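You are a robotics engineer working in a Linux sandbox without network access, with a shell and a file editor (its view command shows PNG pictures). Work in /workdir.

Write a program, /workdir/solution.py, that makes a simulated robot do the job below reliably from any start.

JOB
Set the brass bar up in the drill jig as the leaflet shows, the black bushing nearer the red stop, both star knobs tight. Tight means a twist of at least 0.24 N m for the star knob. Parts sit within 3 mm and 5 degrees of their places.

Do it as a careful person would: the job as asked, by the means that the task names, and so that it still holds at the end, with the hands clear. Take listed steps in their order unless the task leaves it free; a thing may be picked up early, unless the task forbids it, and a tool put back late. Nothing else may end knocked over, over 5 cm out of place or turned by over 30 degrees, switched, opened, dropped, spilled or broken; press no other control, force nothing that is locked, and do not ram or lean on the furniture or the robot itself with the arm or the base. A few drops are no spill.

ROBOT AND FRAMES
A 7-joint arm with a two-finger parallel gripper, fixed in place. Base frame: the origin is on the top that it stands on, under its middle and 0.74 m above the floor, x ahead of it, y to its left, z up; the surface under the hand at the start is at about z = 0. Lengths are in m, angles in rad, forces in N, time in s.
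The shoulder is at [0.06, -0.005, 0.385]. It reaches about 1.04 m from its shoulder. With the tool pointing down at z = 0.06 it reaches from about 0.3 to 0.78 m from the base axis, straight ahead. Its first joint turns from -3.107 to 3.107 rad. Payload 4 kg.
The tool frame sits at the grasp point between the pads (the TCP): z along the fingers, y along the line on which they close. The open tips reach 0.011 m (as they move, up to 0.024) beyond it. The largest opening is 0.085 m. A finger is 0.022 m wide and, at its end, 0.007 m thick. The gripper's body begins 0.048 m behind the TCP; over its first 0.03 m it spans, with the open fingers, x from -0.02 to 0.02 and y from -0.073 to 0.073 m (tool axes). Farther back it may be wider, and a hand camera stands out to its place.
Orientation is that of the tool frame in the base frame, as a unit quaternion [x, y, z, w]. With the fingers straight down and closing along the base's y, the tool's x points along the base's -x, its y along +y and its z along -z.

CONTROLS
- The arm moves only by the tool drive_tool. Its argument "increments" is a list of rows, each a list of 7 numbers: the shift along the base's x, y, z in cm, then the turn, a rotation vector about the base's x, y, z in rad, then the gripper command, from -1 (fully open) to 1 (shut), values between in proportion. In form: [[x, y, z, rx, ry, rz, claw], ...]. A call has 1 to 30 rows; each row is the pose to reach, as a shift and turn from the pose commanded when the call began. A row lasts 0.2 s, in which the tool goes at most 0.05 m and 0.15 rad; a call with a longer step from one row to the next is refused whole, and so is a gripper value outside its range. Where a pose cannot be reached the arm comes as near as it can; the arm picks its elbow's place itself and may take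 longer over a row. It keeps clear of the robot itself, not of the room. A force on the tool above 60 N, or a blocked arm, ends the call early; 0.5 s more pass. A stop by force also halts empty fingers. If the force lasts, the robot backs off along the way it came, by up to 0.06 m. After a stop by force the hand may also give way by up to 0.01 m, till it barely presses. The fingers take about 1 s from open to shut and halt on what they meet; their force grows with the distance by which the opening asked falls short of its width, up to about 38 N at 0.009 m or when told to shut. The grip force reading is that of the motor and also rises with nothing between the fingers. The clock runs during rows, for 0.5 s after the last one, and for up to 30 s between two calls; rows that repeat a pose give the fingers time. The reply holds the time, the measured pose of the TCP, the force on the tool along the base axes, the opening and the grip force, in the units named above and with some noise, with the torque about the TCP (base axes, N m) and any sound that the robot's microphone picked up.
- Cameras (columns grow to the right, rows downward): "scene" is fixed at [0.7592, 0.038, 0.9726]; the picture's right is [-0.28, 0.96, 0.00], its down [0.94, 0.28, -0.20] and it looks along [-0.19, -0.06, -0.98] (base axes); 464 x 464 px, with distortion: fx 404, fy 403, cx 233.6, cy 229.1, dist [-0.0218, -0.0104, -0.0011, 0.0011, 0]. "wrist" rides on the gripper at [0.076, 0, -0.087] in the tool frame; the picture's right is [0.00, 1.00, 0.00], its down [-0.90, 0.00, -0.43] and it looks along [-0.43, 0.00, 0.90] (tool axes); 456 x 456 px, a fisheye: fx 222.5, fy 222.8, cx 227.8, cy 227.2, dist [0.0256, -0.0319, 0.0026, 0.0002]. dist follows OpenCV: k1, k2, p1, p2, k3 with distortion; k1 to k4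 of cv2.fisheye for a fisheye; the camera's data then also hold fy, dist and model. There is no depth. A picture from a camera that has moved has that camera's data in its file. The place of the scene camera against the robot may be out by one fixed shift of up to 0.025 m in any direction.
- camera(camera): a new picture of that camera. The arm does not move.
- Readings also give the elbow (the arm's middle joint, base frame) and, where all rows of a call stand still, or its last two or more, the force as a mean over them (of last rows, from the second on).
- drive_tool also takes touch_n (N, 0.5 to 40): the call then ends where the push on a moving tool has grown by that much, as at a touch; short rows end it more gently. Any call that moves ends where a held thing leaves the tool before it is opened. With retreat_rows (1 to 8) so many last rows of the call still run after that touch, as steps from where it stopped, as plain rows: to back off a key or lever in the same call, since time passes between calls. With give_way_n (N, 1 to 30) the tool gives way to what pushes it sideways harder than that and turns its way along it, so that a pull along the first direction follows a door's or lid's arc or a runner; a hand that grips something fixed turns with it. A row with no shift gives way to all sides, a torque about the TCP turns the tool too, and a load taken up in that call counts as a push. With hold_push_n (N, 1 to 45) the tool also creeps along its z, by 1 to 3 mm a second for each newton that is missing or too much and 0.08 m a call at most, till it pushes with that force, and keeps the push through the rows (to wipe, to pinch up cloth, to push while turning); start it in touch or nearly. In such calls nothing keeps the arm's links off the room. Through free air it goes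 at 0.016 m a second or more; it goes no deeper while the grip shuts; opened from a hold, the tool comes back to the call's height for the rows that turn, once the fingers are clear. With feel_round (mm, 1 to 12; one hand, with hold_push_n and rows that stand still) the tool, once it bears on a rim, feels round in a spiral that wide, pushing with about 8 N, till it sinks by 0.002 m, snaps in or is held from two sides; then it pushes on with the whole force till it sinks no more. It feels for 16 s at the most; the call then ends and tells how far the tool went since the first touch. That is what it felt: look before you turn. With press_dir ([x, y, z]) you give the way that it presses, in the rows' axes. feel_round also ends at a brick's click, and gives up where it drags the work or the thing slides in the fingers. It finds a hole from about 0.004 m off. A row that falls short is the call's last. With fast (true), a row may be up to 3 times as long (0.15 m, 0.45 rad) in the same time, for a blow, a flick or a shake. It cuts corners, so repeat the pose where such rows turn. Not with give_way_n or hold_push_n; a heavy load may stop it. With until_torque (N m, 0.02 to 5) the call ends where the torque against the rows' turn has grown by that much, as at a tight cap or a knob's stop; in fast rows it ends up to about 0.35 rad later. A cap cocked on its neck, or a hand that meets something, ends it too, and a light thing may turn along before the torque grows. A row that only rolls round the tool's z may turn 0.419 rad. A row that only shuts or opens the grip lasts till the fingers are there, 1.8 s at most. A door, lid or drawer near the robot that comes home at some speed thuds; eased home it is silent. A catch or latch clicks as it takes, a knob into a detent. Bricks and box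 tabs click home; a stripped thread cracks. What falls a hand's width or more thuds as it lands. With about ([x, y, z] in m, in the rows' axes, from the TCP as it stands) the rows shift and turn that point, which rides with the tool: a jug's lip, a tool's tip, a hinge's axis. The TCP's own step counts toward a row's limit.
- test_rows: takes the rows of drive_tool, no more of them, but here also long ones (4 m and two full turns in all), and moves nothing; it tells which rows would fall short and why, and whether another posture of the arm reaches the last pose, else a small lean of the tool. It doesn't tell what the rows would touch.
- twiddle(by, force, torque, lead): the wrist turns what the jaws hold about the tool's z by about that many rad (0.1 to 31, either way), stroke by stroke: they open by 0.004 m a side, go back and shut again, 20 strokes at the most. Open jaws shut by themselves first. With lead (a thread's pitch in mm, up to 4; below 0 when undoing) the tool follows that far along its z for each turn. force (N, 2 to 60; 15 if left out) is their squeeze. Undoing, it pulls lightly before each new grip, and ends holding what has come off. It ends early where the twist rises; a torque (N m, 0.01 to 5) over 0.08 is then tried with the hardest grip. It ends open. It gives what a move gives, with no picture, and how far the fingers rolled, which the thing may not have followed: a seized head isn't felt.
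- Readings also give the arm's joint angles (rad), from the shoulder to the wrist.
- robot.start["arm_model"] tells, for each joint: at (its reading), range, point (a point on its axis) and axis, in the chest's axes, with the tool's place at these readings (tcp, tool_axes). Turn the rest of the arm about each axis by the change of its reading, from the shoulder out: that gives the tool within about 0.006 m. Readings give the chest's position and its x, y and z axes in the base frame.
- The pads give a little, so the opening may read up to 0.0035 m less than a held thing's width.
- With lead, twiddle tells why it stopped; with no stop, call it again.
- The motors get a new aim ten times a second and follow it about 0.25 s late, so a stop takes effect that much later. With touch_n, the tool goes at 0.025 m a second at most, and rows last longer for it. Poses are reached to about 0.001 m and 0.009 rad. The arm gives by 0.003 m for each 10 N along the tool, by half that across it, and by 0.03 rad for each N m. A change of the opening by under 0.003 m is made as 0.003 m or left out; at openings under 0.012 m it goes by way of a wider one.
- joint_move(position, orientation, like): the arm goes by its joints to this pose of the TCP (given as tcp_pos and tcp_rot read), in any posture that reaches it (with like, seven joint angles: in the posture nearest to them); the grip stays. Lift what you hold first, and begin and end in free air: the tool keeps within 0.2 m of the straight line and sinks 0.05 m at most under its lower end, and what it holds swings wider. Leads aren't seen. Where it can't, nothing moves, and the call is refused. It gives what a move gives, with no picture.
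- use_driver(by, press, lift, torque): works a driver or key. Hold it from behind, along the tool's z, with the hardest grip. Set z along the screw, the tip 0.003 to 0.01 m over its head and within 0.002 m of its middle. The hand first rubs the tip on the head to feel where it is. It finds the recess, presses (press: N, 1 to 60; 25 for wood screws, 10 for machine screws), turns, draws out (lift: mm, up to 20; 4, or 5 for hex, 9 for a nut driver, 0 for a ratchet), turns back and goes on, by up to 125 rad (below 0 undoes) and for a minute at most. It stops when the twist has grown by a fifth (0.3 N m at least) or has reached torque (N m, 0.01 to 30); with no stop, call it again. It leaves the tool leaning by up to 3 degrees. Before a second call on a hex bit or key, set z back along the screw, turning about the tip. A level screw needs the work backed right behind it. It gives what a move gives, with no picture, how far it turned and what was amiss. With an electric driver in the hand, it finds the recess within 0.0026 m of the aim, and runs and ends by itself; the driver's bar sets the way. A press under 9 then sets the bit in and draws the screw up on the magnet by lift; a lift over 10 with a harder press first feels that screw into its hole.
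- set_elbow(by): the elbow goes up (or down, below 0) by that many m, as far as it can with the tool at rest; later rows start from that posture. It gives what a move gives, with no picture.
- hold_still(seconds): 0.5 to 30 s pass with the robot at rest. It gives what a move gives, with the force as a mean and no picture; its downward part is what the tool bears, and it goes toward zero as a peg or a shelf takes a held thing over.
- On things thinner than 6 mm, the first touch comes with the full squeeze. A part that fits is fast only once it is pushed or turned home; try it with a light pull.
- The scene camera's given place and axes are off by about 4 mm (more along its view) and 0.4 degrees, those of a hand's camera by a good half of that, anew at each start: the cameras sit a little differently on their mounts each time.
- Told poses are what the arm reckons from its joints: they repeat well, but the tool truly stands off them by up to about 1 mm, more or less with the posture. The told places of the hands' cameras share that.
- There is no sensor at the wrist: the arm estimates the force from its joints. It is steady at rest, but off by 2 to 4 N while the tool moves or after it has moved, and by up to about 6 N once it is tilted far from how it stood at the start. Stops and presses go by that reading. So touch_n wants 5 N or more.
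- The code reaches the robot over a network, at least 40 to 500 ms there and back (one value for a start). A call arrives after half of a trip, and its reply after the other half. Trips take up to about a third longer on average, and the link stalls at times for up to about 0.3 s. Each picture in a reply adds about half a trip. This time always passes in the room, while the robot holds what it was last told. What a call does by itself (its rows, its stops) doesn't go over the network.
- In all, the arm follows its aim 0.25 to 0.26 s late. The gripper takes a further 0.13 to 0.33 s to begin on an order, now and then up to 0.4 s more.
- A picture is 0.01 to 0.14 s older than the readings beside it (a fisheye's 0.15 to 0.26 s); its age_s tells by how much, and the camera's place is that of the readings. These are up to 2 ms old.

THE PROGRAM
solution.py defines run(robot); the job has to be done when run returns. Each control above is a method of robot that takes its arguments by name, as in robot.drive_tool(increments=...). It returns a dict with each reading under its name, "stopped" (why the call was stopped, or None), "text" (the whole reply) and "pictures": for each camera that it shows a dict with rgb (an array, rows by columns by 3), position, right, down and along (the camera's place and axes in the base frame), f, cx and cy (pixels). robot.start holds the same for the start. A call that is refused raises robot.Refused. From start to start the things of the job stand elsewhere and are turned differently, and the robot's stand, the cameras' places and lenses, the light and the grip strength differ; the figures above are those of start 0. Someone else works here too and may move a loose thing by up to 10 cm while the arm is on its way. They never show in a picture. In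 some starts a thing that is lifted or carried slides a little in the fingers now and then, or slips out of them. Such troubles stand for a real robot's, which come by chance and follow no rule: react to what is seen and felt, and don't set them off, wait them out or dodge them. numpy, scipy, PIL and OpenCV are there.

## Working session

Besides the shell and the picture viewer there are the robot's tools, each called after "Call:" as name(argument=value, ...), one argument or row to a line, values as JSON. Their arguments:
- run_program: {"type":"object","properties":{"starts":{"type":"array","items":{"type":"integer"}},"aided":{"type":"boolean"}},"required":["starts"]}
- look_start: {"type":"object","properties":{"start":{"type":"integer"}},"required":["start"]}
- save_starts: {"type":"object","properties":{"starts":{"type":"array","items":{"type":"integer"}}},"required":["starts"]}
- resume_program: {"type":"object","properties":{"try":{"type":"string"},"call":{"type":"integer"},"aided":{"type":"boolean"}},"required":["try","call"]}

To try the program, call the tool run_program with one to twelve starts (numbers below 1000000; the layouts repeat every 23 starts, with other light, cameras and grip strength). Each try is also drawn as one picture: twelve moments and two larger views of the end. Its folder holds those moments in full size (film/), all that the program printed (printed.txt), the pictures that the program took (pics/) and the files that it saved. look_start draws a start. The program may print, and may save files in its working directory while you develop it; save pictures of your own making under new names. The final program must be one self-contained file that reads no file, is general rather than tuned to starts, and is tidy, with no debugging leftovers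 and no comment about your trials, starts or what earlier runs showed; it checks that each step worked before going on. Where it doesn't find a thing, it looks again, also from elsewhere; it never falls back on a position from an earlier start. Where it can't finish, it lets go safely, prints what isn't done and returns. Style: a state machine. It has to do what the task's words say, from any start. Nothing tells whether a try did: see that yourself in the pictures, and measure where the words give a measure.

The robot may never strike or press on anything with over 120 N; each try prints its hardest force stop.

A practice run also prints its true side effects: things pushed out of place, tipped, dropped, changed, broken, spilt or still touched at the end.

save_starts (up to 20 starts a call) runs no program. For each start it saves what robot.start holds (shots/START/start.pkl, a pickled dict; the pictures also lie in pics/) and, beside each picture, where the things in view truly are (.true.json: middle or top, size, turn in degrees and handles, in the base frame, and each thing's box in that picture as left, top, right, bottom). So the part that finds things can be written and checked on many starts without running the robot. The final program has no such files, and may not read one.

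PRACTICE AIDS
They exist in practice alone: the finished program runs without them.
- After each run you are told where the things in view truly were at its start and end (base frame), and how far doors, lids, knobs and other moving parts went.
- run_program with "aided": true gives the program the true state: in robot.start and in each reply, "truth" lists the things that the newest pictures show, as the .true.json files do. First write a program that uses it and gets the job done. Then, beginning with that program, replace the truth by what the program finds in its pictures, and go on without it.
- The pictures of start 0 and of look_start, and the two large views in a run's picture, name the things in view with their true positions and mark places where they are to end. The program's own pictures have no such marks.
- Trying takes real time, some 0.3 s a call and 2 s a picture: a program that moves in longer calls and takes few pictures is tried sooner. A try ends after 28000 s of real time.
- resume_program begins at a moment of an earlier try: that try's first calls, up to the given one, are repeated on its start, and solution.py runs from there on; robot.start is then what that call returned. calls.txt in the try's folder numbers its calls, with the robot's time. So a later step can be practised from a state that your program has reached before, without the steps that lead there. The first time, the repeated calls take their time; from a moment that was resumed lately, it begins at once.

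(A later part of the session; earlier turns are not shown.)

```bash
cd /workdir && cat src/55_site.py && cat mk.sh lg.sh dev_drop.py dev_run.py
```

```text
# ---------------------------------------------------------------- the workplace

class Site:
    """What is known of the bench, and the arm's ways of moving and looking there."""

    def __init__(self, robot):
        self.robot, self.arm = robot, Arm(robot)
        self.correction = np.eye(4)         # from the camera's told place to its true one
        self.camera_shift = (apply(self.arm.pose, CAMERA_MOUNT[:3, 3])
                             - robot.start["pictures"]["wrist"]["position"])
        self.board = self.jig = self.mat = None
        self.furniture = NO_SOLIDS
        self.unknown = 0.28                 # the height up to which things not yet seen may stand
        self.parts = []
        self.memories = {}                  # views of the bench and of the jig, with the parts in them
        self.mirages = []                   # what looked like a part, where the fingers found none
        self.load = None                    # the part in the hand
        self.held = None                    # its pose in the tool frame

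    def loose(self, kind=None):
        return [part for part in self.parts if not part.seat and kind in (None, part.kind)]

    def seated(self):
        return [part for part in self.parts if part.seat]

    def is_on_jig(self, part):
        return JIG.body.at(self.jig).tops(apply(part.place, part.kind.skin)).any()

    def bodies(self, parts, without=None):
        return sum((part.body for part in parts if part not in (without, self.load)), NO_SOLIDS)

    def floor(self, without=None):
        """The board, the jig and what is seated in it."""
        return KIT_BOARD.body.at(self.board) + JIG.body.at(self.jig) + self.bodies(self.seated(), without)

    def screens(self, without=None):
        """All that may stand between the camera and a part."""
        return (self.floor(without) + self.bodies(self.loose(), without)
                + (self.furniture + STAND).grown(6 * MM))

    def things(self, without):
        """All that rises above the board."""
        return JIG.body.at(self.jig) + self.furniture + STAND + self.bodies(self.parts, without)

    def obstacles(self, without=None):
        solids = BENCH.grown(self.unknown)
        if self.jig is None:
            return solids
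        return solids + self.floor(without) + (self.furniture + self.bodies(self.loose(), without)).grown(2 * MM)

    def room(self):
        load = apply(self.held, self.load.kind.skin) if self.load else None
        return Room(self.arm.kinematics, self.obstacles(), self.arm.opening, load)

    def finder(self, views, without=None, sort=Finder):
        return sort(views, self.mat, self.floor(without), self.screens(without))

    def check_move(self):
        if self.arm.stopped:
            raise Trouble(f"a move was stopped: {self.arm.stopped}")

    def travel(self, tool, room, margin, near=None):
        """Goes to a tool pose through free air; False if there is no room there or no way."""
        joints = room.posture(tool, margin, near)
        way = joints is not None and room.route(self.arm.joints, joints)
        for posture in way or []:
            try:
                self.arm.swing(posture, tool if posture is joints else None)
            except self.robot.Refused:
                return False
            self.check_move()
        return bool(way)

    def open_hand(self):
        """Opens the fingers fully, higher up if there is no room for that here."""
        arm = self.arm
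        if arm.claw > -1:
            if Room(arm.kinematics, self.obstacles(), FULL_OPENING).gap(arm.pose) < 0.005:
                arm.move(shifted(arm.aim, 0.05 * EZ), touch_n=25)
            arm.set_opening(FULL_OPENING)

    def look(self):
        self.arm.rest()
        picture = self.robot.camera(camera="wrist")["pictures"]["wrist"]
        picture = {**picture, "position": picture["position"] + self.camera_shift}
        return View(picture, self.correction, self.arm)

    def look_at(self, target, distance, earlier=(), without=None, roll=None):
        """A list with one view of the target from a new side, or none if there is no such place."""
        room, screens = self.room(), self.screens(without)
        around = target + 0.012 * np.vstack([circle(4), EZ])
        around = around[screens.distance(around) > MM]
        wish = (wrist_roll(self.arm.pose), 0.15) if roll is None else (roll, 1.0)
        for tool in vantages(target, distance, [view.eye for view in earlier], *wish):
            if (self.arm.kinematics.in_reach(tool)
                    and screens.hide(around, apply(tool, CAMERA_MOUNT[:3, 3])).sum() <= 1
                    and self.travel(tool, room, 0.022)):
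                return [self.look()]
        return []

    def look_round(self, target, distance, without=None):
        """Views of the target from two sides."""
        views = self.look_at(target, distance, (), without)
        return views and views + self.look_at(target, distance, views, without)

    def remember(self, name, views):
        self.memories[name] = views, [Part(part.kind, part.place.copy()) for part in self.parts]

    def repeat_views(self):
        """Takes the remembered views again."""
        repeated = []
        for views, parts in self.memories.values():
            stale = [part for these, those in ((parts, self.parts), (self.parts, parts)) for part in these
                     if all(np.linalg.norm(part.middle - other.middle) > 0.004 for other in those)]
            for earlier in views:
                if self.travel(earlier.tool, self.room(), 0.005, earlier.joints):
                    repeated.append(RepeatedView(self.look(), earlier, self.bodies(stale).grown(4 * MM)))
        return repeated

    def add_parts(self, views, frame, zone):
        """Adds the loose parts in a zone that are not known yet."""
        kinds = [kind for kind in GRIPS if kind is not PIN or not any(p.kind is PIN for p in self.parts)]
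        found = self.finder(views).find_all(kinds, frame, zone)
        log("found", [(p.kind.name[:5], round(p.share, 2), round(p.merit, 2), off(p)) for p in found])
        self.parts += [part for part in found if not self.is_mirage(part)]

    def is_mirage(self, part):
        return part.merit < 0.35 and any(
            other.kind is part.kind and np.linalg.norm(other.middle - part.middle) < 0.015
            for other in self.mirages)

    def add_parts_near(self, views, spot, reach):
        self.add_parts(views, pose(spot * (1, 1, 0)), (-reach, reach, -reach, reach))

    def refit_jig(self, views):
        """Follows the jig if it has shifted; False if the views do not show it near its place."""
        screens = self.bodies(self.parts)
        if self.load:
            screens += self.load.kind.shape.body.at(self.arm.pose @ self.held)
        jig, share = fit(JIG, self.jig, views, screens, FLAT, WIDE_FIT)
        log("jig", difference(jig, self.jig) * 1000, round(share, 2))
        if share > 0.25:
            self.move_jig(jig)
        return share > 0.25

    def move_jig(self, jig):
        for part in self.seated():
            part.place = jig @ inverse(self.jig) @ part.place
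        self.jig = jig

    def free_spots(self, part):
        """Level places with room round them where the part can be set down, the handiest first."""
        points = apply(self.board, lattice(-0.2, 0.44, -0.2, 0.2, 0.02).reshape(-1, 3))
        floor = self.floor()
        tops = np.array([floor.tops(points + by) for by in circle(8) * (part.kind.radius + 0.008)])
        points[:, 2] = tops[0]
        room = self.things(part).distance(points + 0.015 * EZ) - part.kind.radius
        costs = (3 * np.abs(np.linalg.norm(points, axis=1) - 0.52) + 10 * np.maximum(0, 0.1 - room)
                 + 0.5 * np.linalg.norm(points - part.middle, axis=1))
        costs[(np.ptp(tops, axis=0) > MM) | (room < 0.025)] = np.inf
        while np.isfinite(costs).any():
            spot = points[costs.argmin()]
            costs[np.linalg.norm(points - spot, axis=1) < 0.08] = np.inf
            yield spot
cd /workdir && cat src/[0-9]*.py ${1:-dev_run.py} > solution.py && python -c "import solution" && wc -l solution.py
# lg.sh RUN lo hi
awk -F'|' -v a=$2 -v b=$3 '$1>=a && $1<=b' runs/$1/log.txt | grep -v "stroke\|: jig \|align: step\|found \[\]\|home?\|at grasp\|lift: lift" | cut -c1-${4:-190}

RNG=np.random.default_rng(int(time.time())); DROP=0.3; MISS=0.25
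_carry=Job.carry; _insert=Job.insert
def carry(self):
    arm,site=self.arm,self.site
    if self.setbacks<3 and RNG.random()<(0.7 if self.part.kind is PIN and not self.setbacks else DROP):
        leaving=self.plan.leaving; room=site.room(); j=room.posture(shifted(leaving.hover,0.022*EZ),0,leaving.joints)
        way=j is not None and room.route(arm.joints,j)
        if way:
            pts=[arm.joints]+way; L=np.cumsum([0]+[np.abs(b-a)[:6].max() for a,b in zip(pts,pts[1:])]); s=min(1,RNG.uniform(0.1,1.25))*L[-1]*0.999
            for i in range(1,len(pts)):
                if L[i]<s: arm.swing(pts[i])
                else: arm.swing(pts[i-1]+(pts[i]-pts[i-1])*(s-L[i-1])/(L[i]-L[i-1])); break
            log('INJECT drop at',apply(inverse(site.jig),apply(arm.pose@site.held,self.part.kind.middle))*1000)
            arm.set_opening(self.plan.grip.width+0.006); arm.set_opening(0)
            raise Trouble('injected drop of the '+self.part.kind.name)
    return _carry(self)
def insert(self):
    if RNG.random()<MISS:
        a=RNG.uniform(0,6.28); e=np.array([np.cos(a),np.sin(a),0])*RNG.uniform(1.5,2.8)*MM; log('INJECT miss',e*1000); self.seated_tool=shifted(self.seated_tool,e)
    return _insert(self)
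Job.carry=carry; Job.insert=insert


import pickle, time, traceback
np.set_printoptions(precision=1, suppress=True, linewidth=200, legacy='1.25')
def fmt(p): return '%s %s'%(np.round(p[:3,3]*1000,1),np.round(np.degrees(turn_vector(p[:3,:3])),1))
REC=dict(views=[],calls=[],lines=[]); CLOCK=[0]; TRUTH=[[]]; STATE=['']
def log(*a):
    if a[0]=='--': STATE[0]=a[1]; return
    REC['lines'].append('%d|%.0f %s: '%(len(REC['calls']),CLOCK[0],STATE[0])+' '.join(str(x) for x in a))
def off(p):
    T=[t for t in TRUTH[0] if t['name']==p.kind.name and 'centre' in t]
    if not T: return '?'
    t=min(T,key=lambda t:np.linalg.norm(t['centre']-p.middle)); return 'T%s/%s'%(np.round((p.middle-t['centre'])*1000,1),t['tilt'])
class Proxy:
    def __init__(s,r): s.r=r; s.start=r.start; s.Refused=r.Refused; s.all={}; s.note(r.start)
    def note(s,r):
        CLOCK[0]=r.get('time',CLOCK[0])
        if r.get('truth'):
            s.last=r['truth']; names={t['name'] for t in r['truth']}
            keep=[t for t in TRUTH[0] if 'centre' in t and (t['name'] not in names or (t['name'] in('vee block','star knob') and sum(u['name']==t['name'] for u in r['truth'])<2 and all(np.linalg.norm(np.subtract(u['centre'],t['centre']))>0.02 for u in r['truth'] if u['name']==t['name'])))]
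            TRUTH[0]=r['truth']+keep
    def __getattr__(s,n):
        def f(**k):
            r=getattr(s.r,n)(**k); s.note(r); REC['calls'].append((n,k,{a:b for a,b in r.items() if a not in('pictures','truth')})); return r
        return f
_look=Site.look
def look(self):
    v=_look(self); v.state=STATE[0]; v.call=len(REC['calls']); v.tool=self.arm.pose; v.opening=self.arm.opening; v.truth=getattr(self.robot,'last',None)
    v.jig=self.jig; v.board=self.board; v.held=self.held if self.load else None; v.load=self.load and self.load.kind.name; v.mat=self.mat; v.furniture=self.furniture.solids
    v.parts=[(p.kind.name,p.place,p.seat and SEATS.index(p.seat)) if p.seat else (p.kind.name,p.place,None) for p in self.parts]
    REC['views'].append(v); return v
Site.look=look
_rv=RepeatedView.__init__
def rv(self,view,earlier,stale):
    view.earlier_call=earlier.call; view.stale_solids=stale.solids; _rv(self,view,earlier,stale)
RepeatedView.__init__=rv
def run(robot):
    t=time.process_time()
    try: job=Job(Proxy(robot)); job.run(); log('END', [s.name for s in job.empty_seats()], 'cpu', round(time.process_time()-t))
    except Exception: log(traceback.format_exc())
    for v in REC['views']:
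        v.__dict__.pop('edge_maps',None); v.__dict__.pop('hues',None); v.__dict__.pop('memo',None); v.image=np.clip(v.image+0.5,0,255).astype(np.uint8); v.hand=v.hand.solids
    REC['views']=[v.__dict__ for v in REC['views']]; REC['start']={k:v for k,v in robot.start.items() if k!='pictures'}
    pickle.dump(REC,open('data.pkl','wb')); open('log.txt','w').write('\n'.join(REC['lines'])+'\n'); print(REC['lines'][-1][-300:])
```

```bash
cd /workdir && sed -n 315,358p src/60_job.py; cat src/35_finding.py
```

```text
        self.misses = 0
        log("plan", round(self.plan.cost, 2), "direct" if self.plan.goal.seat else fmt(inverse(self.site.board) @ self.plan.goal.place), "open", round(self.plan.taking.opening, 3), "tilts", np.degrees([tool_tilt(self.plan.taking.tool), tool_tilt(self.plan.leaving.tool)]), "grip", fmt(inverse(self.plan.grip.tool)))
        return self.pick

    def plan_leaving(self):
        """Finds a new way to leave the part, as it now sits in the hand."""
        site, plan = self.site, self.plan
        planner = GraspPlanner(self.arm.kinematics, site.obstacles())
        plan.grip = Grip(inverse(site.held), plan.grip.width)
        direct = [self.seat_goal()] if plan.goal.seat and self.misses < 2 else []
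        for goals in (direct, *self.staging_goals()):
            found = [(planner.leaving(self.part.kind, plan.grip, goal, wrist_roll(self.arm.pose)), goal)
                     for goal in goals]
            found = [(leaving, goal) for leaving, goal in found if leaving]
            if found:
                plan.leaving, plan.goal = min(found, key=lambda entry: entry[0].cost)
                return self.carry
        raise Trouble(f"found no way to put the {self.part.kind.name} down")

    # ------------------------------------------------------------ taking and carrying

    def drag(self):
        """Presses the shut fingers on a part that is hemmed in, and draws it into the open."""
        arm, site, part = self.arm, self.site, self.part
        arm.set_opening(0)
        room, things = Room(arm.kinematics, site.obstacles(part), 0), site.things(part)
        skin = apply(part.place, part.kind.skin)
        top = np.array((*part.middle[:2], skin[:, 2].max() + fingertip(0)))
        ways = sorted(DRAG * circle(24), key=lambda way: -things.gap(skin + way))
        for way, side in product(ways[:5], (1, -1)):
            tool = hand_pose(top - 2 * MM * unit(way), -EZ, side * way)
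            if (min(room.gap(tool), room.gap(shifted(tool, way))) > LEAST_GAP
                    and site.travel(shifted(tool, 0.025 * EZ), site.room(), 0)):
                arm.move(shifted(tool, -0.003 * EZ), stride=0.0015, touch_n=TOUCH)
                log("drag", way * 1000, difference(arm.pose, tool) * 1000, arm.force, str(arm.stopped)[:30])
                if arm.stopped:
                    arm.move(shifted(arm.aim, -1.5 * MM * EZ))
                arm.move(shifted(arm.aim, way), stride=0.003, touch_n=20)
                log("dragged", difference(arm.pose, tool) * 1000, arm.force, str(arm.stopped)[:30])
                arm.move(shifted(arm.aim, 0.04 * EZ), stride=0.004)
                part.place = shifted(part.place, way / 2)
                return self.inspect
        return self.survey



# ---------------------------------------------------------------- finding things

# Hues as they differ from the mat's. A pixel has the colour of the nearest entry.
PALETTE = [("mat", (0, 0)), ("wood", (0.13, -0.1)), ("wood", (0.26, -0.2)), ("wood", (0.36, -0.33)),
           ("grey", (0.115, 0.09)), ("blue", (-0.2, 0.1)), ("brass", (0.3, -0.62)), ("red", (0.8, 0.1))]
LOOKALIKES = [[PLATE], [BAR], [VEE, KNOB, BLACK_BUSHING, PIN], [GOLD_BUSHING]]
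RED_STOP = np.array([-71, 0, 52]) * MM


def lookalikes(kind):
    return next(group for group in LOOKALIKES if kind in group)


def lattice(x0, x1, y0, y1, step):
    """Points on z = 0, rows by columns by 3."""
    x, y = np.meshgrid(np.arange(x0, x1 + 1e-6, step), np.arange(y0, y1 + 1e-6, step))
    return np.stack([x, y, 0 * x], axis=-1)


def red_spots(view):
    """The places of red patches that are of the stop's size if they are at its height."""
    red = (view.hues[..., 0] > 0.5) & (view.hues[..., 1] > -0.3)
    _, _, stats, centres = cv2.connectedComponentsWithStats(red.astype(np.uint8))
    for area, ray in zip(stats[1:, cv2.CC_STAT_AREA], view.rays(centres[1:])):
        distance = (RED_STOP[2] - view.eye[2]) / min(ray[2], -0.01)
        if ray[2] < -0.5 and 2e-4 < area * (distance / view.focal[0]) ** 2 < 3e-3:
            yield view.eye + distance * ray


def find_jig(view, on_board=True):
    """The jig's frame and the share of its edges found there; at first, of the board's too."""
    found = [(None, 0)]
    for spot in red_spots(view):
        places = pose(spot) @ spins(120) @ pose(-RED_STOP)
        for place, _ in search(COARSE_JIG, places, grid(0.014, 0.002), [view])[:2]:
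            place, share = fit(JIG, place, [view], prior=LEVEL, spreads=WIDE_FIT)
            if on_board:
                share = min(share, fit(KIT_BOARD, place, [view], JIG.body.at(place), LEVEL, (2, 2))[1])
            found.append((place, share))
    return max(found, key=lambda result: result[1])


def find_standing(shape, jig, zone, views, others):
    """The place and edge share of a large thing that stands in a zone of the jig's frame."""
    places = [jig @ flat_pose(x, y, 0, yaw) for x, y, _ in lattice(*zone, 0.04).reshape(-1, 3)
              for yaw in np.radians(np.arange(-15, 16, 3))]
    best = search(shape, places, grid(0.029, 0.003), views, others)[:6]
    return max((fit(shape, place, views, others, LEVEL, WIDE_FIT + (2,)) for place, _ in best),
               key=lambda result: result[1])


def mat_hue(jig, views, others):
    """The usual hue of the bench round the board."""
    points = lattice(-0.25, 0.45, -0.18, 0.2, 0.01).reshape(-1, 3)
    points = apply(jig, points[KIT_BOARD.body.distance(points) > 0.01])
    return np.median(np.vstack([view.sample(view.hues, points[view.sees(points, others)])
                                for view in views]), axis=0)


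class Finder:
    """Finds parts in a few views by their colour and their edges.

    The floor is what they can lie on, besides the bench; the screens are all that can hide them.
    """

    CELL = 0.004
    LEAST_MERIT = 0.17
    RESTING = firmness([0.01, 0.01, 0.003, 0.15, 0.15, 0.5])

    def __init__(self, views, mat, floor, screens):
        self.views, self.mat, self.floor, self.screens = views, mat, floor, screens

    def marks(self, kind, view, points):
        """Which points show where the picture has the kind's colour."""
        names, hues = zip(*PALETTE)
        distances = np.linalg.norm((view.sample(view.hues, points) - self.mat)[:, None] - hues, axis=2)
        return (np.array(names) == kind.colour)[distances.argmin(axis=1)]

    def overlap(self, kind, place, views):
        """How well the part's silhouette and the marked patch cover each other, 0 to 1."""
        middle, body = apply(place, kind.middle), kind.shape.body.at(place)
        both, either = 0, 20
        for view in views:
            facing = hand_pose(middle, view.eye - middle, view.pose[:3, 0])
            points = apply(facing, grid(kind.radius + 0.008, 0.002))
            points = points[view.sees(points, self.screens)]
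            inside = body.hide(2 * points - view.eye, view.eye, 0)
            marked = self.marks(kind, view, points)
            both += np.sum(inside & marked)
            either += np.sum(inside | marked)
        return both / either

    def views_of(self, spot):
        """The nearest views that show the spot."""
        near = spot + grid(0.01, 0.005, [0.008])
        views = sorted(self.views, key=lambda view: np.linalg.norm(view.eye - spot))
        return [view for view in views if view.sees(near, self.screens).mean() > 0.5][:3]

    def refine(self, kind, start, views, prior=RESTING):
        place, share = fit(kind.shape, start, views, self.screens, prior, WIDE_FIT)
        return Part(kind, place, share, share * (0.25 + self.overlap(kind, place, views)))

    def may_be_propped(self, part):
        """Whether the part is on or beside something that could keep it from lying flat."""
        skin = apply(part.place, part.kind.skin)
        return np.ptp(self.screens.tops(np.vstack([skin + by for by in 0.008 * circle(4)]))) > MM

    def settle(self, part, views):
        """The part laid flat, unless it may be propped up and that suits the views clearly better."""
        kind, level = part.kind, part.kind.levelled(part.place)
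        drop = apply(level, kind.skin)[:, 2].min() - self.floor.tops(part.middle[None])[0]
        flat = self.refine(kind, shifted(level, -drop * EZ), views, FLAT)
        if flat.share < 0.85 * part.share and self.may_be_propped(part):
            return part
        distance, angle = kind.offset(flat.place, part.place)
        return replace(part, place=flat.place) if distance < 0.003 and angle < 0.12 else flat

    def best_of(self, kind, starts, views):
        starts = sorted(starts, key=lambda start: -start[1])[:7]
        return max((self.refine(kind, start, views) for start, _ in starts), key=lambda part: part.merit)

    def resting_near(self, kind, spot, views):
        """The part of this kind, in any of its rests, that suits the views best near the spot."""
        ground = self.floor.tops(spot + grid(0.01, 0.005))
        heights = np.unique([ground.min(), ground.mean(), ground.max()])
        shifts = grid(0.008 + kind.radius / 4, 0.002, heights - heights[0])
        foot = pose((*spot[:2], heights[0]))
        starts = [start for guesses in kind.guesses
                  for start in search(kind.shape, foot @ guesses, shifts, views, self.screens)[:2]]
        return self.best_of(kind, starts, views)

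    def leaning_near(self, kind, spot, views):
        """The part of this kind, at any slant, that suits the views best near the spot."""
        shifts = grid(0.008 + kind.radius / 8, 0.0025, np.arange(-0.012, 0.01, 0.003))
        starts = search(kind.shape, pose(spot) @ kind.attitudes, shifts, views, self.screens)
        return self.best_of(kind, starts, views)

    def cocked_near(self, kind, place, views):
        """The part that suits the views best a little above that place, perhaps aslant."""
        leans = np.vstack([np.zeros(3), 0.1 * circle(8), 0.22 * circle(8)])
        places = [pose(apply(place, kind.middle), turn(lean) @ place[:3, :3]) @ pose(-kind.middle)
                  for lean in leans]
        shifts = grid(0.008, 0.002, np.arange(0, 0.013, 0.002))
        return self.best_of(kind, search(kind.shape, places, shifts, views, self.screens), views)

    def identify(self, kinds, spot, last_seen=None):
        """The part of one of these kinds that suits the views best near the spot."""
        views = self.views_of(spot)
        found = [self.resting_near(kind, spot, views) for kind in kinds]
        if last_seen:
            found.append(self.refine(last_seen.kind, last_seen.place, views))
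            if self.may_be_propped(last_seen):
                found.append(self.leaning_near(last_seen.kind, spot, views))
        return max((self.settle(part, views) for part in found), key=lambda part: part.merit)

    def spots(self, kind, points, seen):
        """The middles of patches of the kind's colour and size, the clearest first."""
        flat = points.reshape(-1, 3)
        votes = sum(mask & self.marks(kind, view, flat) for view, mask in zip(self.views, seen))
        share = (votes / np.maximum(sum(seen), 1.5)).reshape(points.shape[:2])
        size = max(0.004, kind.radius - 0.035) / self.CELL
        standing_out = cv2.GaussianBlur(share, (0, 0), size) - cv2.GaussianBlur(share, (0, 0), size + 6)
        peaks = standing_out >= np.maximum(cv2.dilate(standing_out, np.ones((7, 7))), 0.25 / size)
        return points[peaks][np.argsort(-standing_out[peaks])]

    def find_all(self, kinds, frame, zone):
        """The parts of these kinds that lie in a zone, beside the jig."""
        points = apply(frame, lattice(*zone, self.CELL))
        flat = points.reshape(-1, 3)
        flat[:, 2] = np.minimum(self.floor.tops(flat), 0.012) + 0.01
        seen = [view.sees(flat, self.screens.grown(0.003)) for view in self.views]
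        parts = []
        for group in LOOKALIKES:
            group = [kind for kind in group if kind in kinds]
            for spot in self.spots(group[0], points, seen) if group else []:
                if any(part.body.gap(spot[None]) < 0.005 for part in parts):
                    continue
                part = self.identify(group, spot)
                if part.merit > self.LEAST_MERIT and self.screens.gap(part.middle[None]) > 0.002:
                    parts.append(part)
                    self.screens += part.body
                    for view, mask in zip(self.views, seen):
                        mask &= ~part.body.grown(0.003).hide(flat, view.eye)
        return parts


class ChangeFinder(Finder):
    """Finds a part in repeated views by what has changed, whatever its colour and its slant."""

    def marks(self, kind, view, points):
        """Where a part has been moved knowingly, the change has to be of the kind's colour."""
        return ((view.sample(view.changed, points) > 0)
                & (~view.is_stale(points) | super().marks(kind, view, points)))

    def changed_points(self, kind, frame, zone):
        """The points in space that show as changed from nearly every side that they are seen from."""
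        layer = apply(frame, lattice(*zone, self.CELL).reshape(-1, 3))
        points = np.vstack([layer + height * EZ for height in np.arange(self.CELL, 0.12, self.CELL)])
        points = points[sum(view.sample(view.changed, points) for view in self.views) >= 2]
        ayes = noes = 0
        for view in self.views:
            seen, marked = view.sees(points, self.screens), self.marks(kind, view, points)
            ayes, noes = ayes + (seen & marked), noes + (seen & ~marked & ~view.is_stale(points))
        return points[(ayes >= 2) & (ayes > 2.4 * noes)]

    def find(self, kind, frame, zone):
        """The part of this kind that best explains one of the largest changes, or None."""
        points, found = self.changed_points(kind, frame, zone), []
        while len(points) >= 5 and len(found) < 8 and all(part.merit < 0.3 for part in found):
            crowds = KDTree(points).query_ball_point(points, kind.radius, return_length=True)
            spot = points[crowds.argmax()]
            for _ in range(3):
                within = np.linalg.norm(points - spot, axis=1) < kind.radius + 0.005
                spot = points[within].mean(axis=0)
            views, points = self.views_of(spot), points[~within]
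            found += [self.settle(near(kind, spot, views), views)
                      for near in (self.resting_near, self.leaning_near)]
        log("changes", ["%.2f %.2f %s" % (p.share, p.merit, off(p)) for p in found])
        return max((part for part in found if part.merit > self.LEAST_MERIT),
                   key=lambda part: part.merit, default=None)
```

```bash
cd /workdir && cat src/50_plan.py src/25_kinds.py
```

```text
# ---------------------------------------------------------------- planning views and grasps

APPROACH = 0.045        # length of the straight move down to a part
LEAST_GAP = 1 * MM
STEEPEST = 1.15         # rad that the hand may lean
PAD_HALF_WIDTH, PAD_LENGTH = 11, 24


def tool_tilt(tool):
    return np.arccos(np.clip(-tool[..., 2, 2], -1, 1))


def wrist_roll(tool):
    """The angle from the direction away from the arm's base to the camera's side of the hand."""
    x, y = (tool[..., :2, 3] - 0.3 * tool[..., :2, 2]).T
    closing_x, closing_y = tool[..., :2, 1].T
    return np.arctan2(closing_x * x + closing_y * y, closing_x * y - closing_y * x)


def vantages(target, distance, earlier, roll, firmly):
    """Tool poses that show the target from another side than the earlier eyes, the best first.
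    They keep near the given roll of the wrist, the more so the larger `firmly` is."""
    leans = [np.zeros(3)] + [tilt * axis for tilt in (0.3, 0.6) for axis in circle(6)]
    sights = unit(np.array([(0, 0.1, 1), (0.45, -0.1, 1), (-0.45, -0.1, 1), (0, -0.45, 1)]))
    options = []
    for side in circle(12):
        for lean in leans:
            tool = pose(target, turn(lean) @ hand_pose(target, -EZ, side)[:3, :3])
            camera = tool @ CAMERA_MOUNT
            effort = firmly * abs(wrist_roll(tool) - roll) + 0.4 * tool_tilt(tool)
            for back in -sights @ camera[:3, :3].T:
                cost = effort + 3 * (angle_between(back, EZ) - min(0.5, 0.1 / distance)) ** 2
                cost += sum(3 * max(0, 0.75 - angle_between(back, eye - target)) for eye in earlier)
                options += [(cost + 2 * (far - 1), tool, target + far * distance * back - camera[:3, 3])
                            for far in (1, 1.25, 1.55, 2)]
    options.sort(key=lambda option: option[0])
    return (shifted(tool, by) for _, tool, by in options)


@dataclass(eq=False)
class Grip:
    """A way to hold a part: the tool's pose in the part's frame."""
    tool: np.ndarray
    width: float
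    cost: float = 0.0


def grips(kind):
    """The ways to pinch a kind of part, leaving out those that its symmetries give."""
    found = []
    for hold in kind.holds:
        frame = flat_pose(*np.array(hold.middle) * MM, hold.yaw)
        across, along = (np.linspace(-half, half, 9) for half in hold.half_size)
        patch = np.stack(np.meshgrid(across, [0], along), axis=-1).reshape(-1, 3)
        reaches = [reach for reach in (9, 6.5, 4.5, 3.5, 2, 0.5, -1, -3) if reach <= hold.deepest]
        for pitch, aside, reach in product(range(-180, 180, 5), (0, -5, 5), reaches):
            rotation = turn(np.radians(pitch) * EY) @ np.diag([-1.0, 1.0, -1.0])
            x, _, z = (patch @ rotation).T
            share = np.mean((np.abs(x - aside) < PAD_HALF_WIDTH + 0.1)
                            & (z < reach) & (z > reach - PAD_LENGTH))
            past = reach + min(np.ptp(z) / 2, 6)        # by which the pads pass the touched line
            if share >= 0.4 and past >= 2:
                tcp = np.array([aside * MM, 0, reach * MM - fingertip(hold.width * MM)])
                cost = (hold.cost + 2 * (1 - share) ** 2 + 0.06 * abs(aside) + 0.6 * max(0, 3.5 - past)
                        + 0.02 * (hold.deepest - reach) + 0.02 * (pitch % 10))
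                found.append(Grip(frame @ pose(rotation @ tcp, rotation), hold.width * MM, cost))
    return found


@dataclass
class Landing:
    """The hand at a part that is taken or left, with the way there."""
    tool: np.ndarray
    opening: float
    hover: np.ndarray
    cost: float
    joints: np.ndarray = None       # at the hover


@dataclass
class Goal:
    """Where a part may be left, how far straight down it goes there, and the hand's most tilt."""
    place: np.ndarray
    rise: float = 0.025
    steepest: float = STEEPEST
    seat: Seat = None


@dataclass
class Plan:
    grip: Grip
    taking: Landing
    leaving: Landing
    goal: Goal
    cost: float


class GraspPlanner:
    """Chooses one grip that works both where a part lies and where it is to go."""

    def __init__(self, kinematics, solids):
        self.kinematics, self.solids = kinematics, solids
        self.rooms = {}

    def room(self, opening):
        if opening not in self.rooms:
            self.rooms[opening] = Room(self.kinematics, self.solids, opening)
        return self.rooms[opening]

    def landing(self, tool, width, rise, ways):
        """A landing at this tool pose if the hand has room there and on one of the ways."""
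        if self.room(width).gap(tool) < LEAST_GAP:
            return None
        found, pinched = [], apply(tool, [(0, 0, fingertip(width) - 0.006)])
        for spare, penalty in ((0.018, 0), (0.010, 0.15), (0.006, 0.4)):
            room = self.room(width + spare)
            if room.gap(tool) < LEAST_GAP:
                continue
            for way in ways:
                gaps = [room.gap(shifted(tool, way * up)) for up in np.linspace(0.005, rise, 4)]
                hover = shifted(tool, way * rise)
                if min(gaps) >= LEAST_GAP and self.kinematics.in_reach(hover):
                    squeeze = 0.06 * max(0, 5 - min(gaps) / MM) ** 2 + 0.03 * max(0, 20 - gaps[-1] / MM)
                    blind = self.solids.hide(pinched, apply(hover, CAMERA_MOUNT[:3, 3]))[0]
                    found.append(Landing(tool, width + spare, hover, penalty + squeeze + 0.5 * blind))
                    if squeeze == 0:
                        return min(found, key=lambda landing: landing.cost)
        return min(found, key=lambda landing: landing.cost, default=None)

    def is_reachable(self, landing):
        room = self.room(landing.opening)
        landing.joints = room.posture(landing.hover, LEAST_GAP)
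        return (landing.joints is not None
                and room.posture(landing.tool, LEAST_GAP, landing.joints) is not None)

    def options(self, place, symmetries, grip, roll, steepest):
        """The tool poses of one grip on a part at that place, and a first guess at their cost."""
        tools = place @ symmetries @ grip.tool
        tools = tools[(tool_tilt(tools) < steepest) & (np.abs(tools[:, 2, 1]) < 0.52)
                      & self.kinematics.in_reach(tools)]
        costs = 0.8 * tool_tilt(tools) ** 2 + 3 * tools[:, 2, 1] ** 2
        costs += 0.05 * np.abs(wrist_roll(tools) - roll)
        return tools[costs.argsort()], np.sort(costs)

    def best_landing(self, options, width, rise, ways):
        """The cheapest of these tool poses that the arm can reach, with its whole cost."""
        best = None
        for tool, cost in zip(*options):
            if best and cost >= best.cost - 0.05:
                break
            landing = self.landing(tool, width, rise, ways(tool))
            if landing and (not best or cost + landing.cost < best.cost) and self.is_reachable(landing):
                landing.cost += cost
                best = landing
        return best

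    def leaving(self, kind, grip, goal, roll):
        """The best landing that leaves a held part at the goal."""
        options = self.options(goal.place, kind.symmetries, grip, roll, goal.steepest)
        return self.best_landing(options, grip.width, goal.rise, lambda tool: [EZ])

    def plan(self, part, goals, grips, roll, limit):
        """The cheapest plan under the limit that brings the part to one of the goals, or None."""
        kind, ranked = part.kind, []
        for grip in grips:
            takes = self.options(part.place, kind.symmetries, grip, roll, STEEPEST)
            for goal in goals if len(takes[1]) else []:
                leaves = self.options(goal.place, kind.symmetries, grip, 0, goal.steepest)
                if len(leaves[1]):
                    ranked.append((grip.cost + takes[1][0] + leaves[1][0], grip, takes, goal))
        best, takings = None, {}
        for least, grip, takes, goal in sorted(ranked, key=lambda entry: entry[0]):
            if least >= limit:
                break
            if grip not in takings:
                takings[grip] = self.best_landing(takes, grip.width, APPROACH,
                                                  lambda tool: [-tool[:3, 2], EZ])
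            taking = takings[grip]
            leaving = taking and self.leaving(kind, grip, goal, 0)
            cost = grip.cost + taking.cost + leaving.cost if leaving else np.inf
            if cost < limit:
                best, limit = Plan(grip, taking, leaving, goal, cost), cost - 0.2
        return best


GRIPS = {kind: grips(kind) for kind in {seat.kind for seat in SEATS}}


def spins(count):
    return np.array([flat_pose(0, 0, 0, 2 * np.pi * i / count) for i in range(count)])


@dataclass
class Hold:
    """Two opposite faces or lines of a part that the pads can pinch. Sizes are in mm."""
    width: float
    middle: tuple           # of the touched patch, half way between the pads
    half_size: tuple        # of that patch: across and along the part's z
    yaw: float = 0.0        # 0 closes along the part's y
    cost: float = 0.0
    deepest: float = 9      # how far the fingertips may reach past the middle


@dataclass(eq=False)
class Kind:
    """A sort of part. Its z axis points up when it is in its seat, or runs along the bar."""
    name: str
    colour: str
    shape: Shape
    symmetries: np.ndarray  # the turns that leave it looking the same
    holds: list
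    leans: list             # the rotation vectors in degrees at which it can rest on a top
    rolls: bool = True      # whether it rests at any turn about its z axis

    @cached_property
    def middle(self):
        return (self.shape.corners.min(axis=0) + self.shape.corners.max(axis=0)) / 2

    @cached_property
    def radius(self):
        return np.linalg.norm(self.shape.corners - self.middle, axis=1).max()

    @cached_property
    def skin(self):
        """Some points that cover its outside."""
        return np.vstack([self.shape.corners, self.shape.points[::5]])

    @property
    def is_round(self):
        return len(self.symmetries) >= 24

    def resting(self, rotation):
        """Its pose with this rotation, lying on z = 0 with its middle over the origin."""
        x, y, _ = rotation @ self.middle
        return pose((-x, -y, -(self.shape.corners @ rotation[2]).min()), rotation)

    @cached_property
    def rests(self):
        return [self.resting(turn(np.radians(lean))) for lean in self.leans]

    @cached_property
    def guesses(self):
        """For each rest, its poses at all the headings that look different."""
        count = 12 * int(self.radius / 0.011 + 1)
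        guesses = []
        for rest in self.rests:
            turned = spins(count) @ rest
            period = next((i for i in range(1, count) if self.offset(turned[i], rest)[1] < 0.01), count)
            guesses.append(turned[:period])
        return guesses

    @cached_property
    def attitudes(self):
        """Poses with its middle at the origin: those at rest, and between them ones at any slant."""
        step = np.clip(0.009 / self.radius, 0.2, 0.5)
        kept = np.vstack(self.guesses)[:, :3, :3]
        for rotation in Rotation.random(2000, 0).as_matrix():
            traces = np.einsum("aij,bij->ab", kept, rotation @ self.symmetries[:, :3, :3])
            if traces.max() < 1 + 2 * np.cos(step):
                kept = np.vstack([kept, [rotation]])
        return np.array([pose(-rotation @ self.middle, rotation) for rotation in kept])

    def levelled(self, place):
        """The place, turned about the part's middle into the nearest of its rests."""
        turns = np.vstack([self.symmetries, spins(360)]) if self.rolls else self.symmetries
        ups = np.vstack([(rest @ turns)[:, 2, :3] for rest in self.rests]) @ place[:3, :3].T
        up = ups[ups[:, 2].argmax()]
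        rotation = turn(unit(np.cross(up, EZ)) * angle_between(up, EZ)) @ place[:3, :3]
        return pose(apply(place, self.middle) - rotation @ self.middle, rotation)

    def nearest_twin(self, place, wanted):
        """Of the poses that look the same as the place, the one turned least from the wanted."""
        twins = place @ self.symmetries
        twin = twins[np.einsum("nij,ij->n", twins[:, :3, :3], wanted[:3, :3]).argmax()]
        if self.is_round:
            twin = twin @ flat_pose(0, 0, 0, difference(wanted, twin)[3:] @ twin[:3, 2])
        return twin

    def squared_up(self, place):
        """The same place, with a round part spun so that its y axis is level."""
        if not self.is_round or abs(place[2, 2]) > 0.999:
            return place
        return place @ flat_pose(0, 0, 0, np.arctan2(place[2, 1], place[2, 0]))

    def offset(self, place, wanted):
        """How far its middle is from where it is wanted, and by what angle it is turned."""
        twin = self.nearest_twin(place, wanted)
        return (np.linalg.norm(apply(twin, self.middle) - apply(wanted, self.middle)),
                np.linalg.norm(difference(twin, wanted)[3:]))


def either_way_up(turns, height):
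    return np.vstack([turns, turns @ pose((0, 0, height * MM), turn(np.pi * EY))])


UPRIGHT, LYING, UPSIDE_DOWN = (0, 0, 0), (0, 90, 0), (0, 180, 0)
VEE = Kind("vee block", "grey", vee_shape(), spins(2),
           [Hold(44, (0, 0, 19), (10, 9)), Hold(24, (0, 0, 11), (20, 8), np.pi / 2, 0.3)],
           [UPRIGHT, LYING, (90, 0, 0), UPSIDE_DOWN], rolls=False)
PIN = Kind("stop pin", "grey", Shape(1.5).cylinder(0, 0, 4.9, 0.5, 55.5), either_way_up(spins(24), 56),
           [Hold(10, (0, 0, 46), (0, 8))], [UPRIGHT, LYING])
BAR = Kind("brass bar", "brass", Shape(2.5).cylinder(0, 0, 9.8, 0.2, 119.8), either_way_up(spins(24), 120),
           [Hold(20, (0, 0, 60), (0, 11)), Hold(20, (0, 0, 80), (0, 11), 0, 0.4)], [LYING])
PLATE = Kind("bushing plate", "blue", plate_shape(), either_way_up(spins(2), 10),
             [Hold(58, (0, 0, 5), (11, 5), np.pi / 2)], [UPRIGHT], rolls=False)
BLACK_BUSHING, GOLD_BUSHING = (
    Kind(f"{name} drill bushing", colour, bushing_shape(bore), spins(24),
         [Hold(20, (0, 0, 16), (0, 6))], [UPRIGHT, LYING, (0, 72, 0), UPSIDE_DOWN])
    for name, colour, bore in (("black", "grey", 3.05), ("gold", "brass", 3.45)))
KNOB = Kind("star knob", "grey", knob_shape(), spins(6),
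            [Hold(32, (0, 0, 20), (0, 4.4), yaw, deepest=4.5) for yaw in (0, np.pi / 2)],
            [UPRIGHT, LYING, (90, 0, 0), (0, 63, 0), (63, 0, 0), UPSIDE_DOWN])


@dataclass(eq=False)
class Seat:
    """Where a part belongs in the jig's frame, and how far it goes down to get there."""
    name: str
    kind: Kind
    place: np.ndarray
    depth: float


def seat(name, kind, position, depth, lean=UPRIGHT):
    return Seat(name, kind, pose(np.array(position) * MM, turn(np.radians(lean))), depth * MM)


SEATS = [
    seat("vee block by the red stop", VEE, (-45, 0, BASE_TOP), DOWEL_TOP - BASE_TOP),
    seat("vee block by the pin", VEE, (45, 0, BASE_TOP), DOWEL_TOP - BASE_TOP),
    seat("stop pin", PIN, (66.6, 0, BASE_TOP - 14), 14),
    seat("brass bar", BAR, (-60, 0, 54.1), 24, LYING),
    seat("bushing plate", PLATE, (0, 0, POST_TOP), STUD_TOP - POST_TOP),
    seat("black bushing", BLACK_BUSHING, (-15, 0, POST_TOP), 10),
    seat("gold bushing", GOLD_BUSHING, (15, 0, POST_TOP), 10),
    seat("first star knob", KNOB, (0, 38, PLATE_TOP), STUD_TOP - PLATE_TOP),
    seat("second star knob", KNOB, (0, -38, PLATE_TOP), STUD_TOP - PLATE_TOP),
]


@dataclass(eq=False)
class Part:
    kind: Kind
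    place: np.ndarray       # in the base frame, as last seen
    share: float = 0.0      # of its edges that were found there
    merit: float = 0.0      # that share, weighed by how well its colour suits
    seat: Seat = None
    inspected: bool = False     # seen from close by
    certain: bool = False       # known to be there by more than its colour and edges

    @property
    def middle(self):
        return apply(self.place, self.kind.middle)

    @property
    def body(self):
        return self.kind.shape.body.at(self.place)
```

```bash
cd /workdir && sed -n 286,318p src/60_job.py; echo ------; grep -n "TROUBLE\|INJECT\|plan:\|plan \|==" runs/023_start45/log.txt | cut -c1-170 | head -60
```

```text
    def seat_goal(self):
        seat = self.seat
        return Goal(self.site.jig @ seat.place, seat.depth + HOVER_GAP,
                    0.2 if seat.kind is KNOB else 0.65, seat)

    def staging_goals(self):
        """Lists of places to set the part down for a new grip: upright first, then other ways."""
        kind = self.part.kind
        spots = list(self.site.free_spots(self.part))
        spots = (spots[self.setbacks % 3:] or spots)[:2]
        for rest in kind.rests:
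            headings = spins(1 if kind.is_round and abs(rest[2, 2]) > 0.99 else 8)
            places = [pose(spot) @ heading @ rest for spot in spots for heading in headings]
            yield [Goal(place) for place in places
                   if kind is BAR or place[:3, 2] @ unit(place[:3, 3] * (1, 1, 0)) < 0.2]

    def plan_grasp(self):
        part = self.part
        planner = GraspPlanner(self.arm.kinematics, self.site.obstacles(part))
        roll = 2.5 * np.sin(2 * self.setbacks) if self.setbacks else wrist_roll(self.arm.pose)
        grips = GRIPS[part.kind]
        self.plan = planner.plan(part, [self.seat_goal()], grips, roll, 4)
        for goals in self.staging_goals():
            self.plan = self.plan or planner.plan(part, goals, grips, roll, 8)
        if not self.plan:
            print(f"There is no room to take the {part.kind.name}.")
            self.setbacks += 2
            return self.drag if self.setbacks <= MOST_SETBACKS else self.give_up
        self.misses = 0
        log("plan", round(self.plan.cost, 2), "direct" if self.plan.goal.seat else fmt(inverse(self.site.board) @ self.plan.goal.place), "open", round(self.plan.taking.opening, 3), "tilts", np.degrees([tool_tilt(self.plan.taking.tool), tool_tilt(self.plan.leaving.tool)]), "grip", fmt(inverse(self.plan.grip.tool)))
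        return self.pick

------
9:53|150 choose: == vee block by the red stop
13:62|167 plan_grasp: plan 0.93 direct open 0.062 tilts [30. 30.] grip [ 9.5  0.  29.4] [  -0. -150.   -0.]
18:74|195 carry: INJECT drop at [-44.3  -0.3  77.6]
19:76|198 carry: TROUBLE injected drop of the vee block
27:117|275 choose: == vee block by the pin
31:124|297 plan_grasp: plan 0.31 direct open 0.062 tilts [25. 10.] grip [ 3.3  0.  31.6] [  -0. -170.   -0.]
36:135|328 carry: TROUBLE a move was stopped: the held thing left the tool; the commanded pose is now the measured one
41:168|405 plan_grasp: plan 0.18 direct open 0.062 tilts [10. 10.] grip [-3.3  0.  31.6] [  0. 170.   0.]
43:173|433 pick: TROUBLE the vee block is not seen where it was
```

```bash
cd /workdir && sed -n 16,70p runs/023_start45/log.txt | cut -c1-210
```

```text
69|186 pick: closed 0.044 33.7 [ 1.3  0.3 -0.1]
70|188 lift: lift 0.044 [ 1.3  0.8 -1.7] None
74|195 carry: INJECT drop at [-44.3  -0.3  77.6]
76|198 carry: TROUBLE injected drop of the vee block
103|239 compare: changes ['0.50 0.45 T[-1.1  0.2 -0.4]/0', '0.49 0.44 T[-1.1  0.2 -0.4]/0']
111|262 inspect: inspect vee block [-45.   -0.1  26.3] [ 0.5  0.5 -1.4] 0.52 0.33 T[-1.1  0.3  0.2]/0
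111|262 inspect: found []
111|262 inspect: home? 0.4 1.5 0.0
117|275 check_seat: jig [-0.1 -0.   0.   0.   0.1  0.1] 0.51
117|275 check_seat: seated 0.58 0.58 T[-1.3 -0.1 -0.2]/0
117|275 check_seat: home? 0.4 1.2 0.0
117|275 choose: == vee block by the pin
124|297 inspect: inspect vee block [-181.8   20.     3.4] [  1.4 -14.9   5.4] 0.39 0.34 T[-0.7  0.8 -0.1]/15
124|297 inspect: found []
124|297 inspect: home? 232.4 15.9 0.0
124|297 plan_grasp: plan 0.31 direct open 0.062 tilts [25. 10.] grip [ 3.3  0.  31.6] [  -0. -170.   -0.]
129|315 pick: hover [-0.5 -0.4 -0.   0.  -0.   7.1] 0.4
130|318 pick: at grasp [-0.4  0.6 -0.2  1.1  1.7 -2.6] None [-1.9 -0.2 -2.6]
131|320 pick: closed 0.0443 33.6 [-1.5 -0.6 -2.5]
132|322 lift: lift 0.0443 [ 0.2 -0.3 -3.2] None
135|328 carry: TROUBLE a move was stopped: the held thing left the tool; the commanded pose is now the measured one
161|373 compare: changes ['0.43 0.36 T[-1.   0.3 -0.1]/0', '0.43 0.36 T[-1.   0.3 -0.1]/0']
168|405 inspect: inspect vee block [-145.4   12.1    6. ] [-0.  -0.  42.5] 0.24 0.14 T[-44.   28.   -0.1]/0
168|405 inspect: found []
168|405 inspect: home? 191.7 42.5 0.0
168|405 plan_grasp: plan 0.18 direct open 0.062 tilts [10. 10.] grip [-3.3  0.  31.6] [  0. 170.   0.]
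173|433 pick: hover [ 0.4  0.6 -0.  -0.   0.   0.3] 0.01
173|433 pick: TROUBLE the vee block is not seen where it was
181|455 inspect: inspect vee block [-130.1   -4.4   27.9] [ 50.  -93.2 -93.1] 0.08 0.02 T[-36.1  24.2   6.9]/0
181|455 inspect: gone
181|455 inspect: found [('vee b', 0.41, 0.32, 'T[-0.7  0.5 -0.1]/0')]
206|512 compare: changes ['0.46 0.17 T[-1.   0.6 -0.1]/0', '0.43 0.17 T[-1.   0.6 -0.1]/0', '0.10 0.04 T[-43.8  11.9  -0.1]/0', '0.11 0.05 T[-48.6  24.5 -14.1]/0', '0.09 0.05 T[ 6.1 27.8  4.3]/0', '0.14 0.06 T[
213|550 inspect: inspect vee block [-45.   -0.4  25.9] [ 0.2  0.4 -1.2] 0.57 0.21 T[-1.   0.1 -0.2]/0
213|550 inspect: found []
213|550 inspect: home? 89.7 1.3 0.0
217|575 drag: drag [17. 17.  0.] [ 0.1 -0.2 -2.9 -0.8  1.8 -1.4] [0.4 1.6 1.4] None
218|578 drag: dragged [17.  16.9 -2.5 -0.8  1.8 -1.4] [-2.8  0.8  1.4] None
226|590 inspect: inspect vee block [-45.4  -0.4  26.3] [ 0.5  0.4 -1.5] 0.5 0.21 T[-1.2 -0.2  0.2]/0
226|590 inspect: found []
226|590 inspect: home? 90.1 1.6 0.0
229|610 drag: drag [17. 17.  0.] [-0.7 -0.4 -2.6 -1.8 -0.8  0.5] [-1.8 -0.7  1.1] None
230|612 drag: dragged [17.4 17.5 -2.7 -1.8 -0.8  0.5] [-1.6  0.1  1.2] None
238|624 inspect: inspect vee block [-45.4  -0.3  26.3] [ 0.5  0.4 -1.4] 0.48 0.2 T[-1.3 -0.2  0.2]/0
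238|624 inspect: found []
238|624 inspect: home? 90.1 1.5 0.0
241|644 drag: drag [17. 17.  0.] [-0.  -0.3 -3.  -0.8  1.8 -4. ] [-0.6  1.  -0.7] None
242|646 drag: dragged [16.8 17.  -2.8 -0.8  1.8 -4. ] [-2.  -0.5 -1. ] None
250|659 inspect: inspect vee block [-45.4  -0.3  26.2] [ 0.4  0.6 -1.4] 0.46 0.19 T[-1.3 -0.1  0.1]/0
250|659 inspect: found []
250|659 inspect: home? 90.1 1.6 0.0
253|679 drag: drag [17. 17.  0.] [-0.  -0.4 -3.2 -1.5  3.7  0.5] [-0.9  0.9 -0.4] None
254|681 drag: dragged [17.2 16.6 -3.  -1.5  3.7  0.5] [-1.1  1.1  0.2] None
262|694 inspect: inspect vee block [-45.3  -0.4  26.5] [ 0.6  0.6 -1.4] 0.48 0.21 T[-1.1 -0.1  0.4]/0
262|694 inspect: found []
262|694 inspect: home? 90.0 1.6 0.0
```

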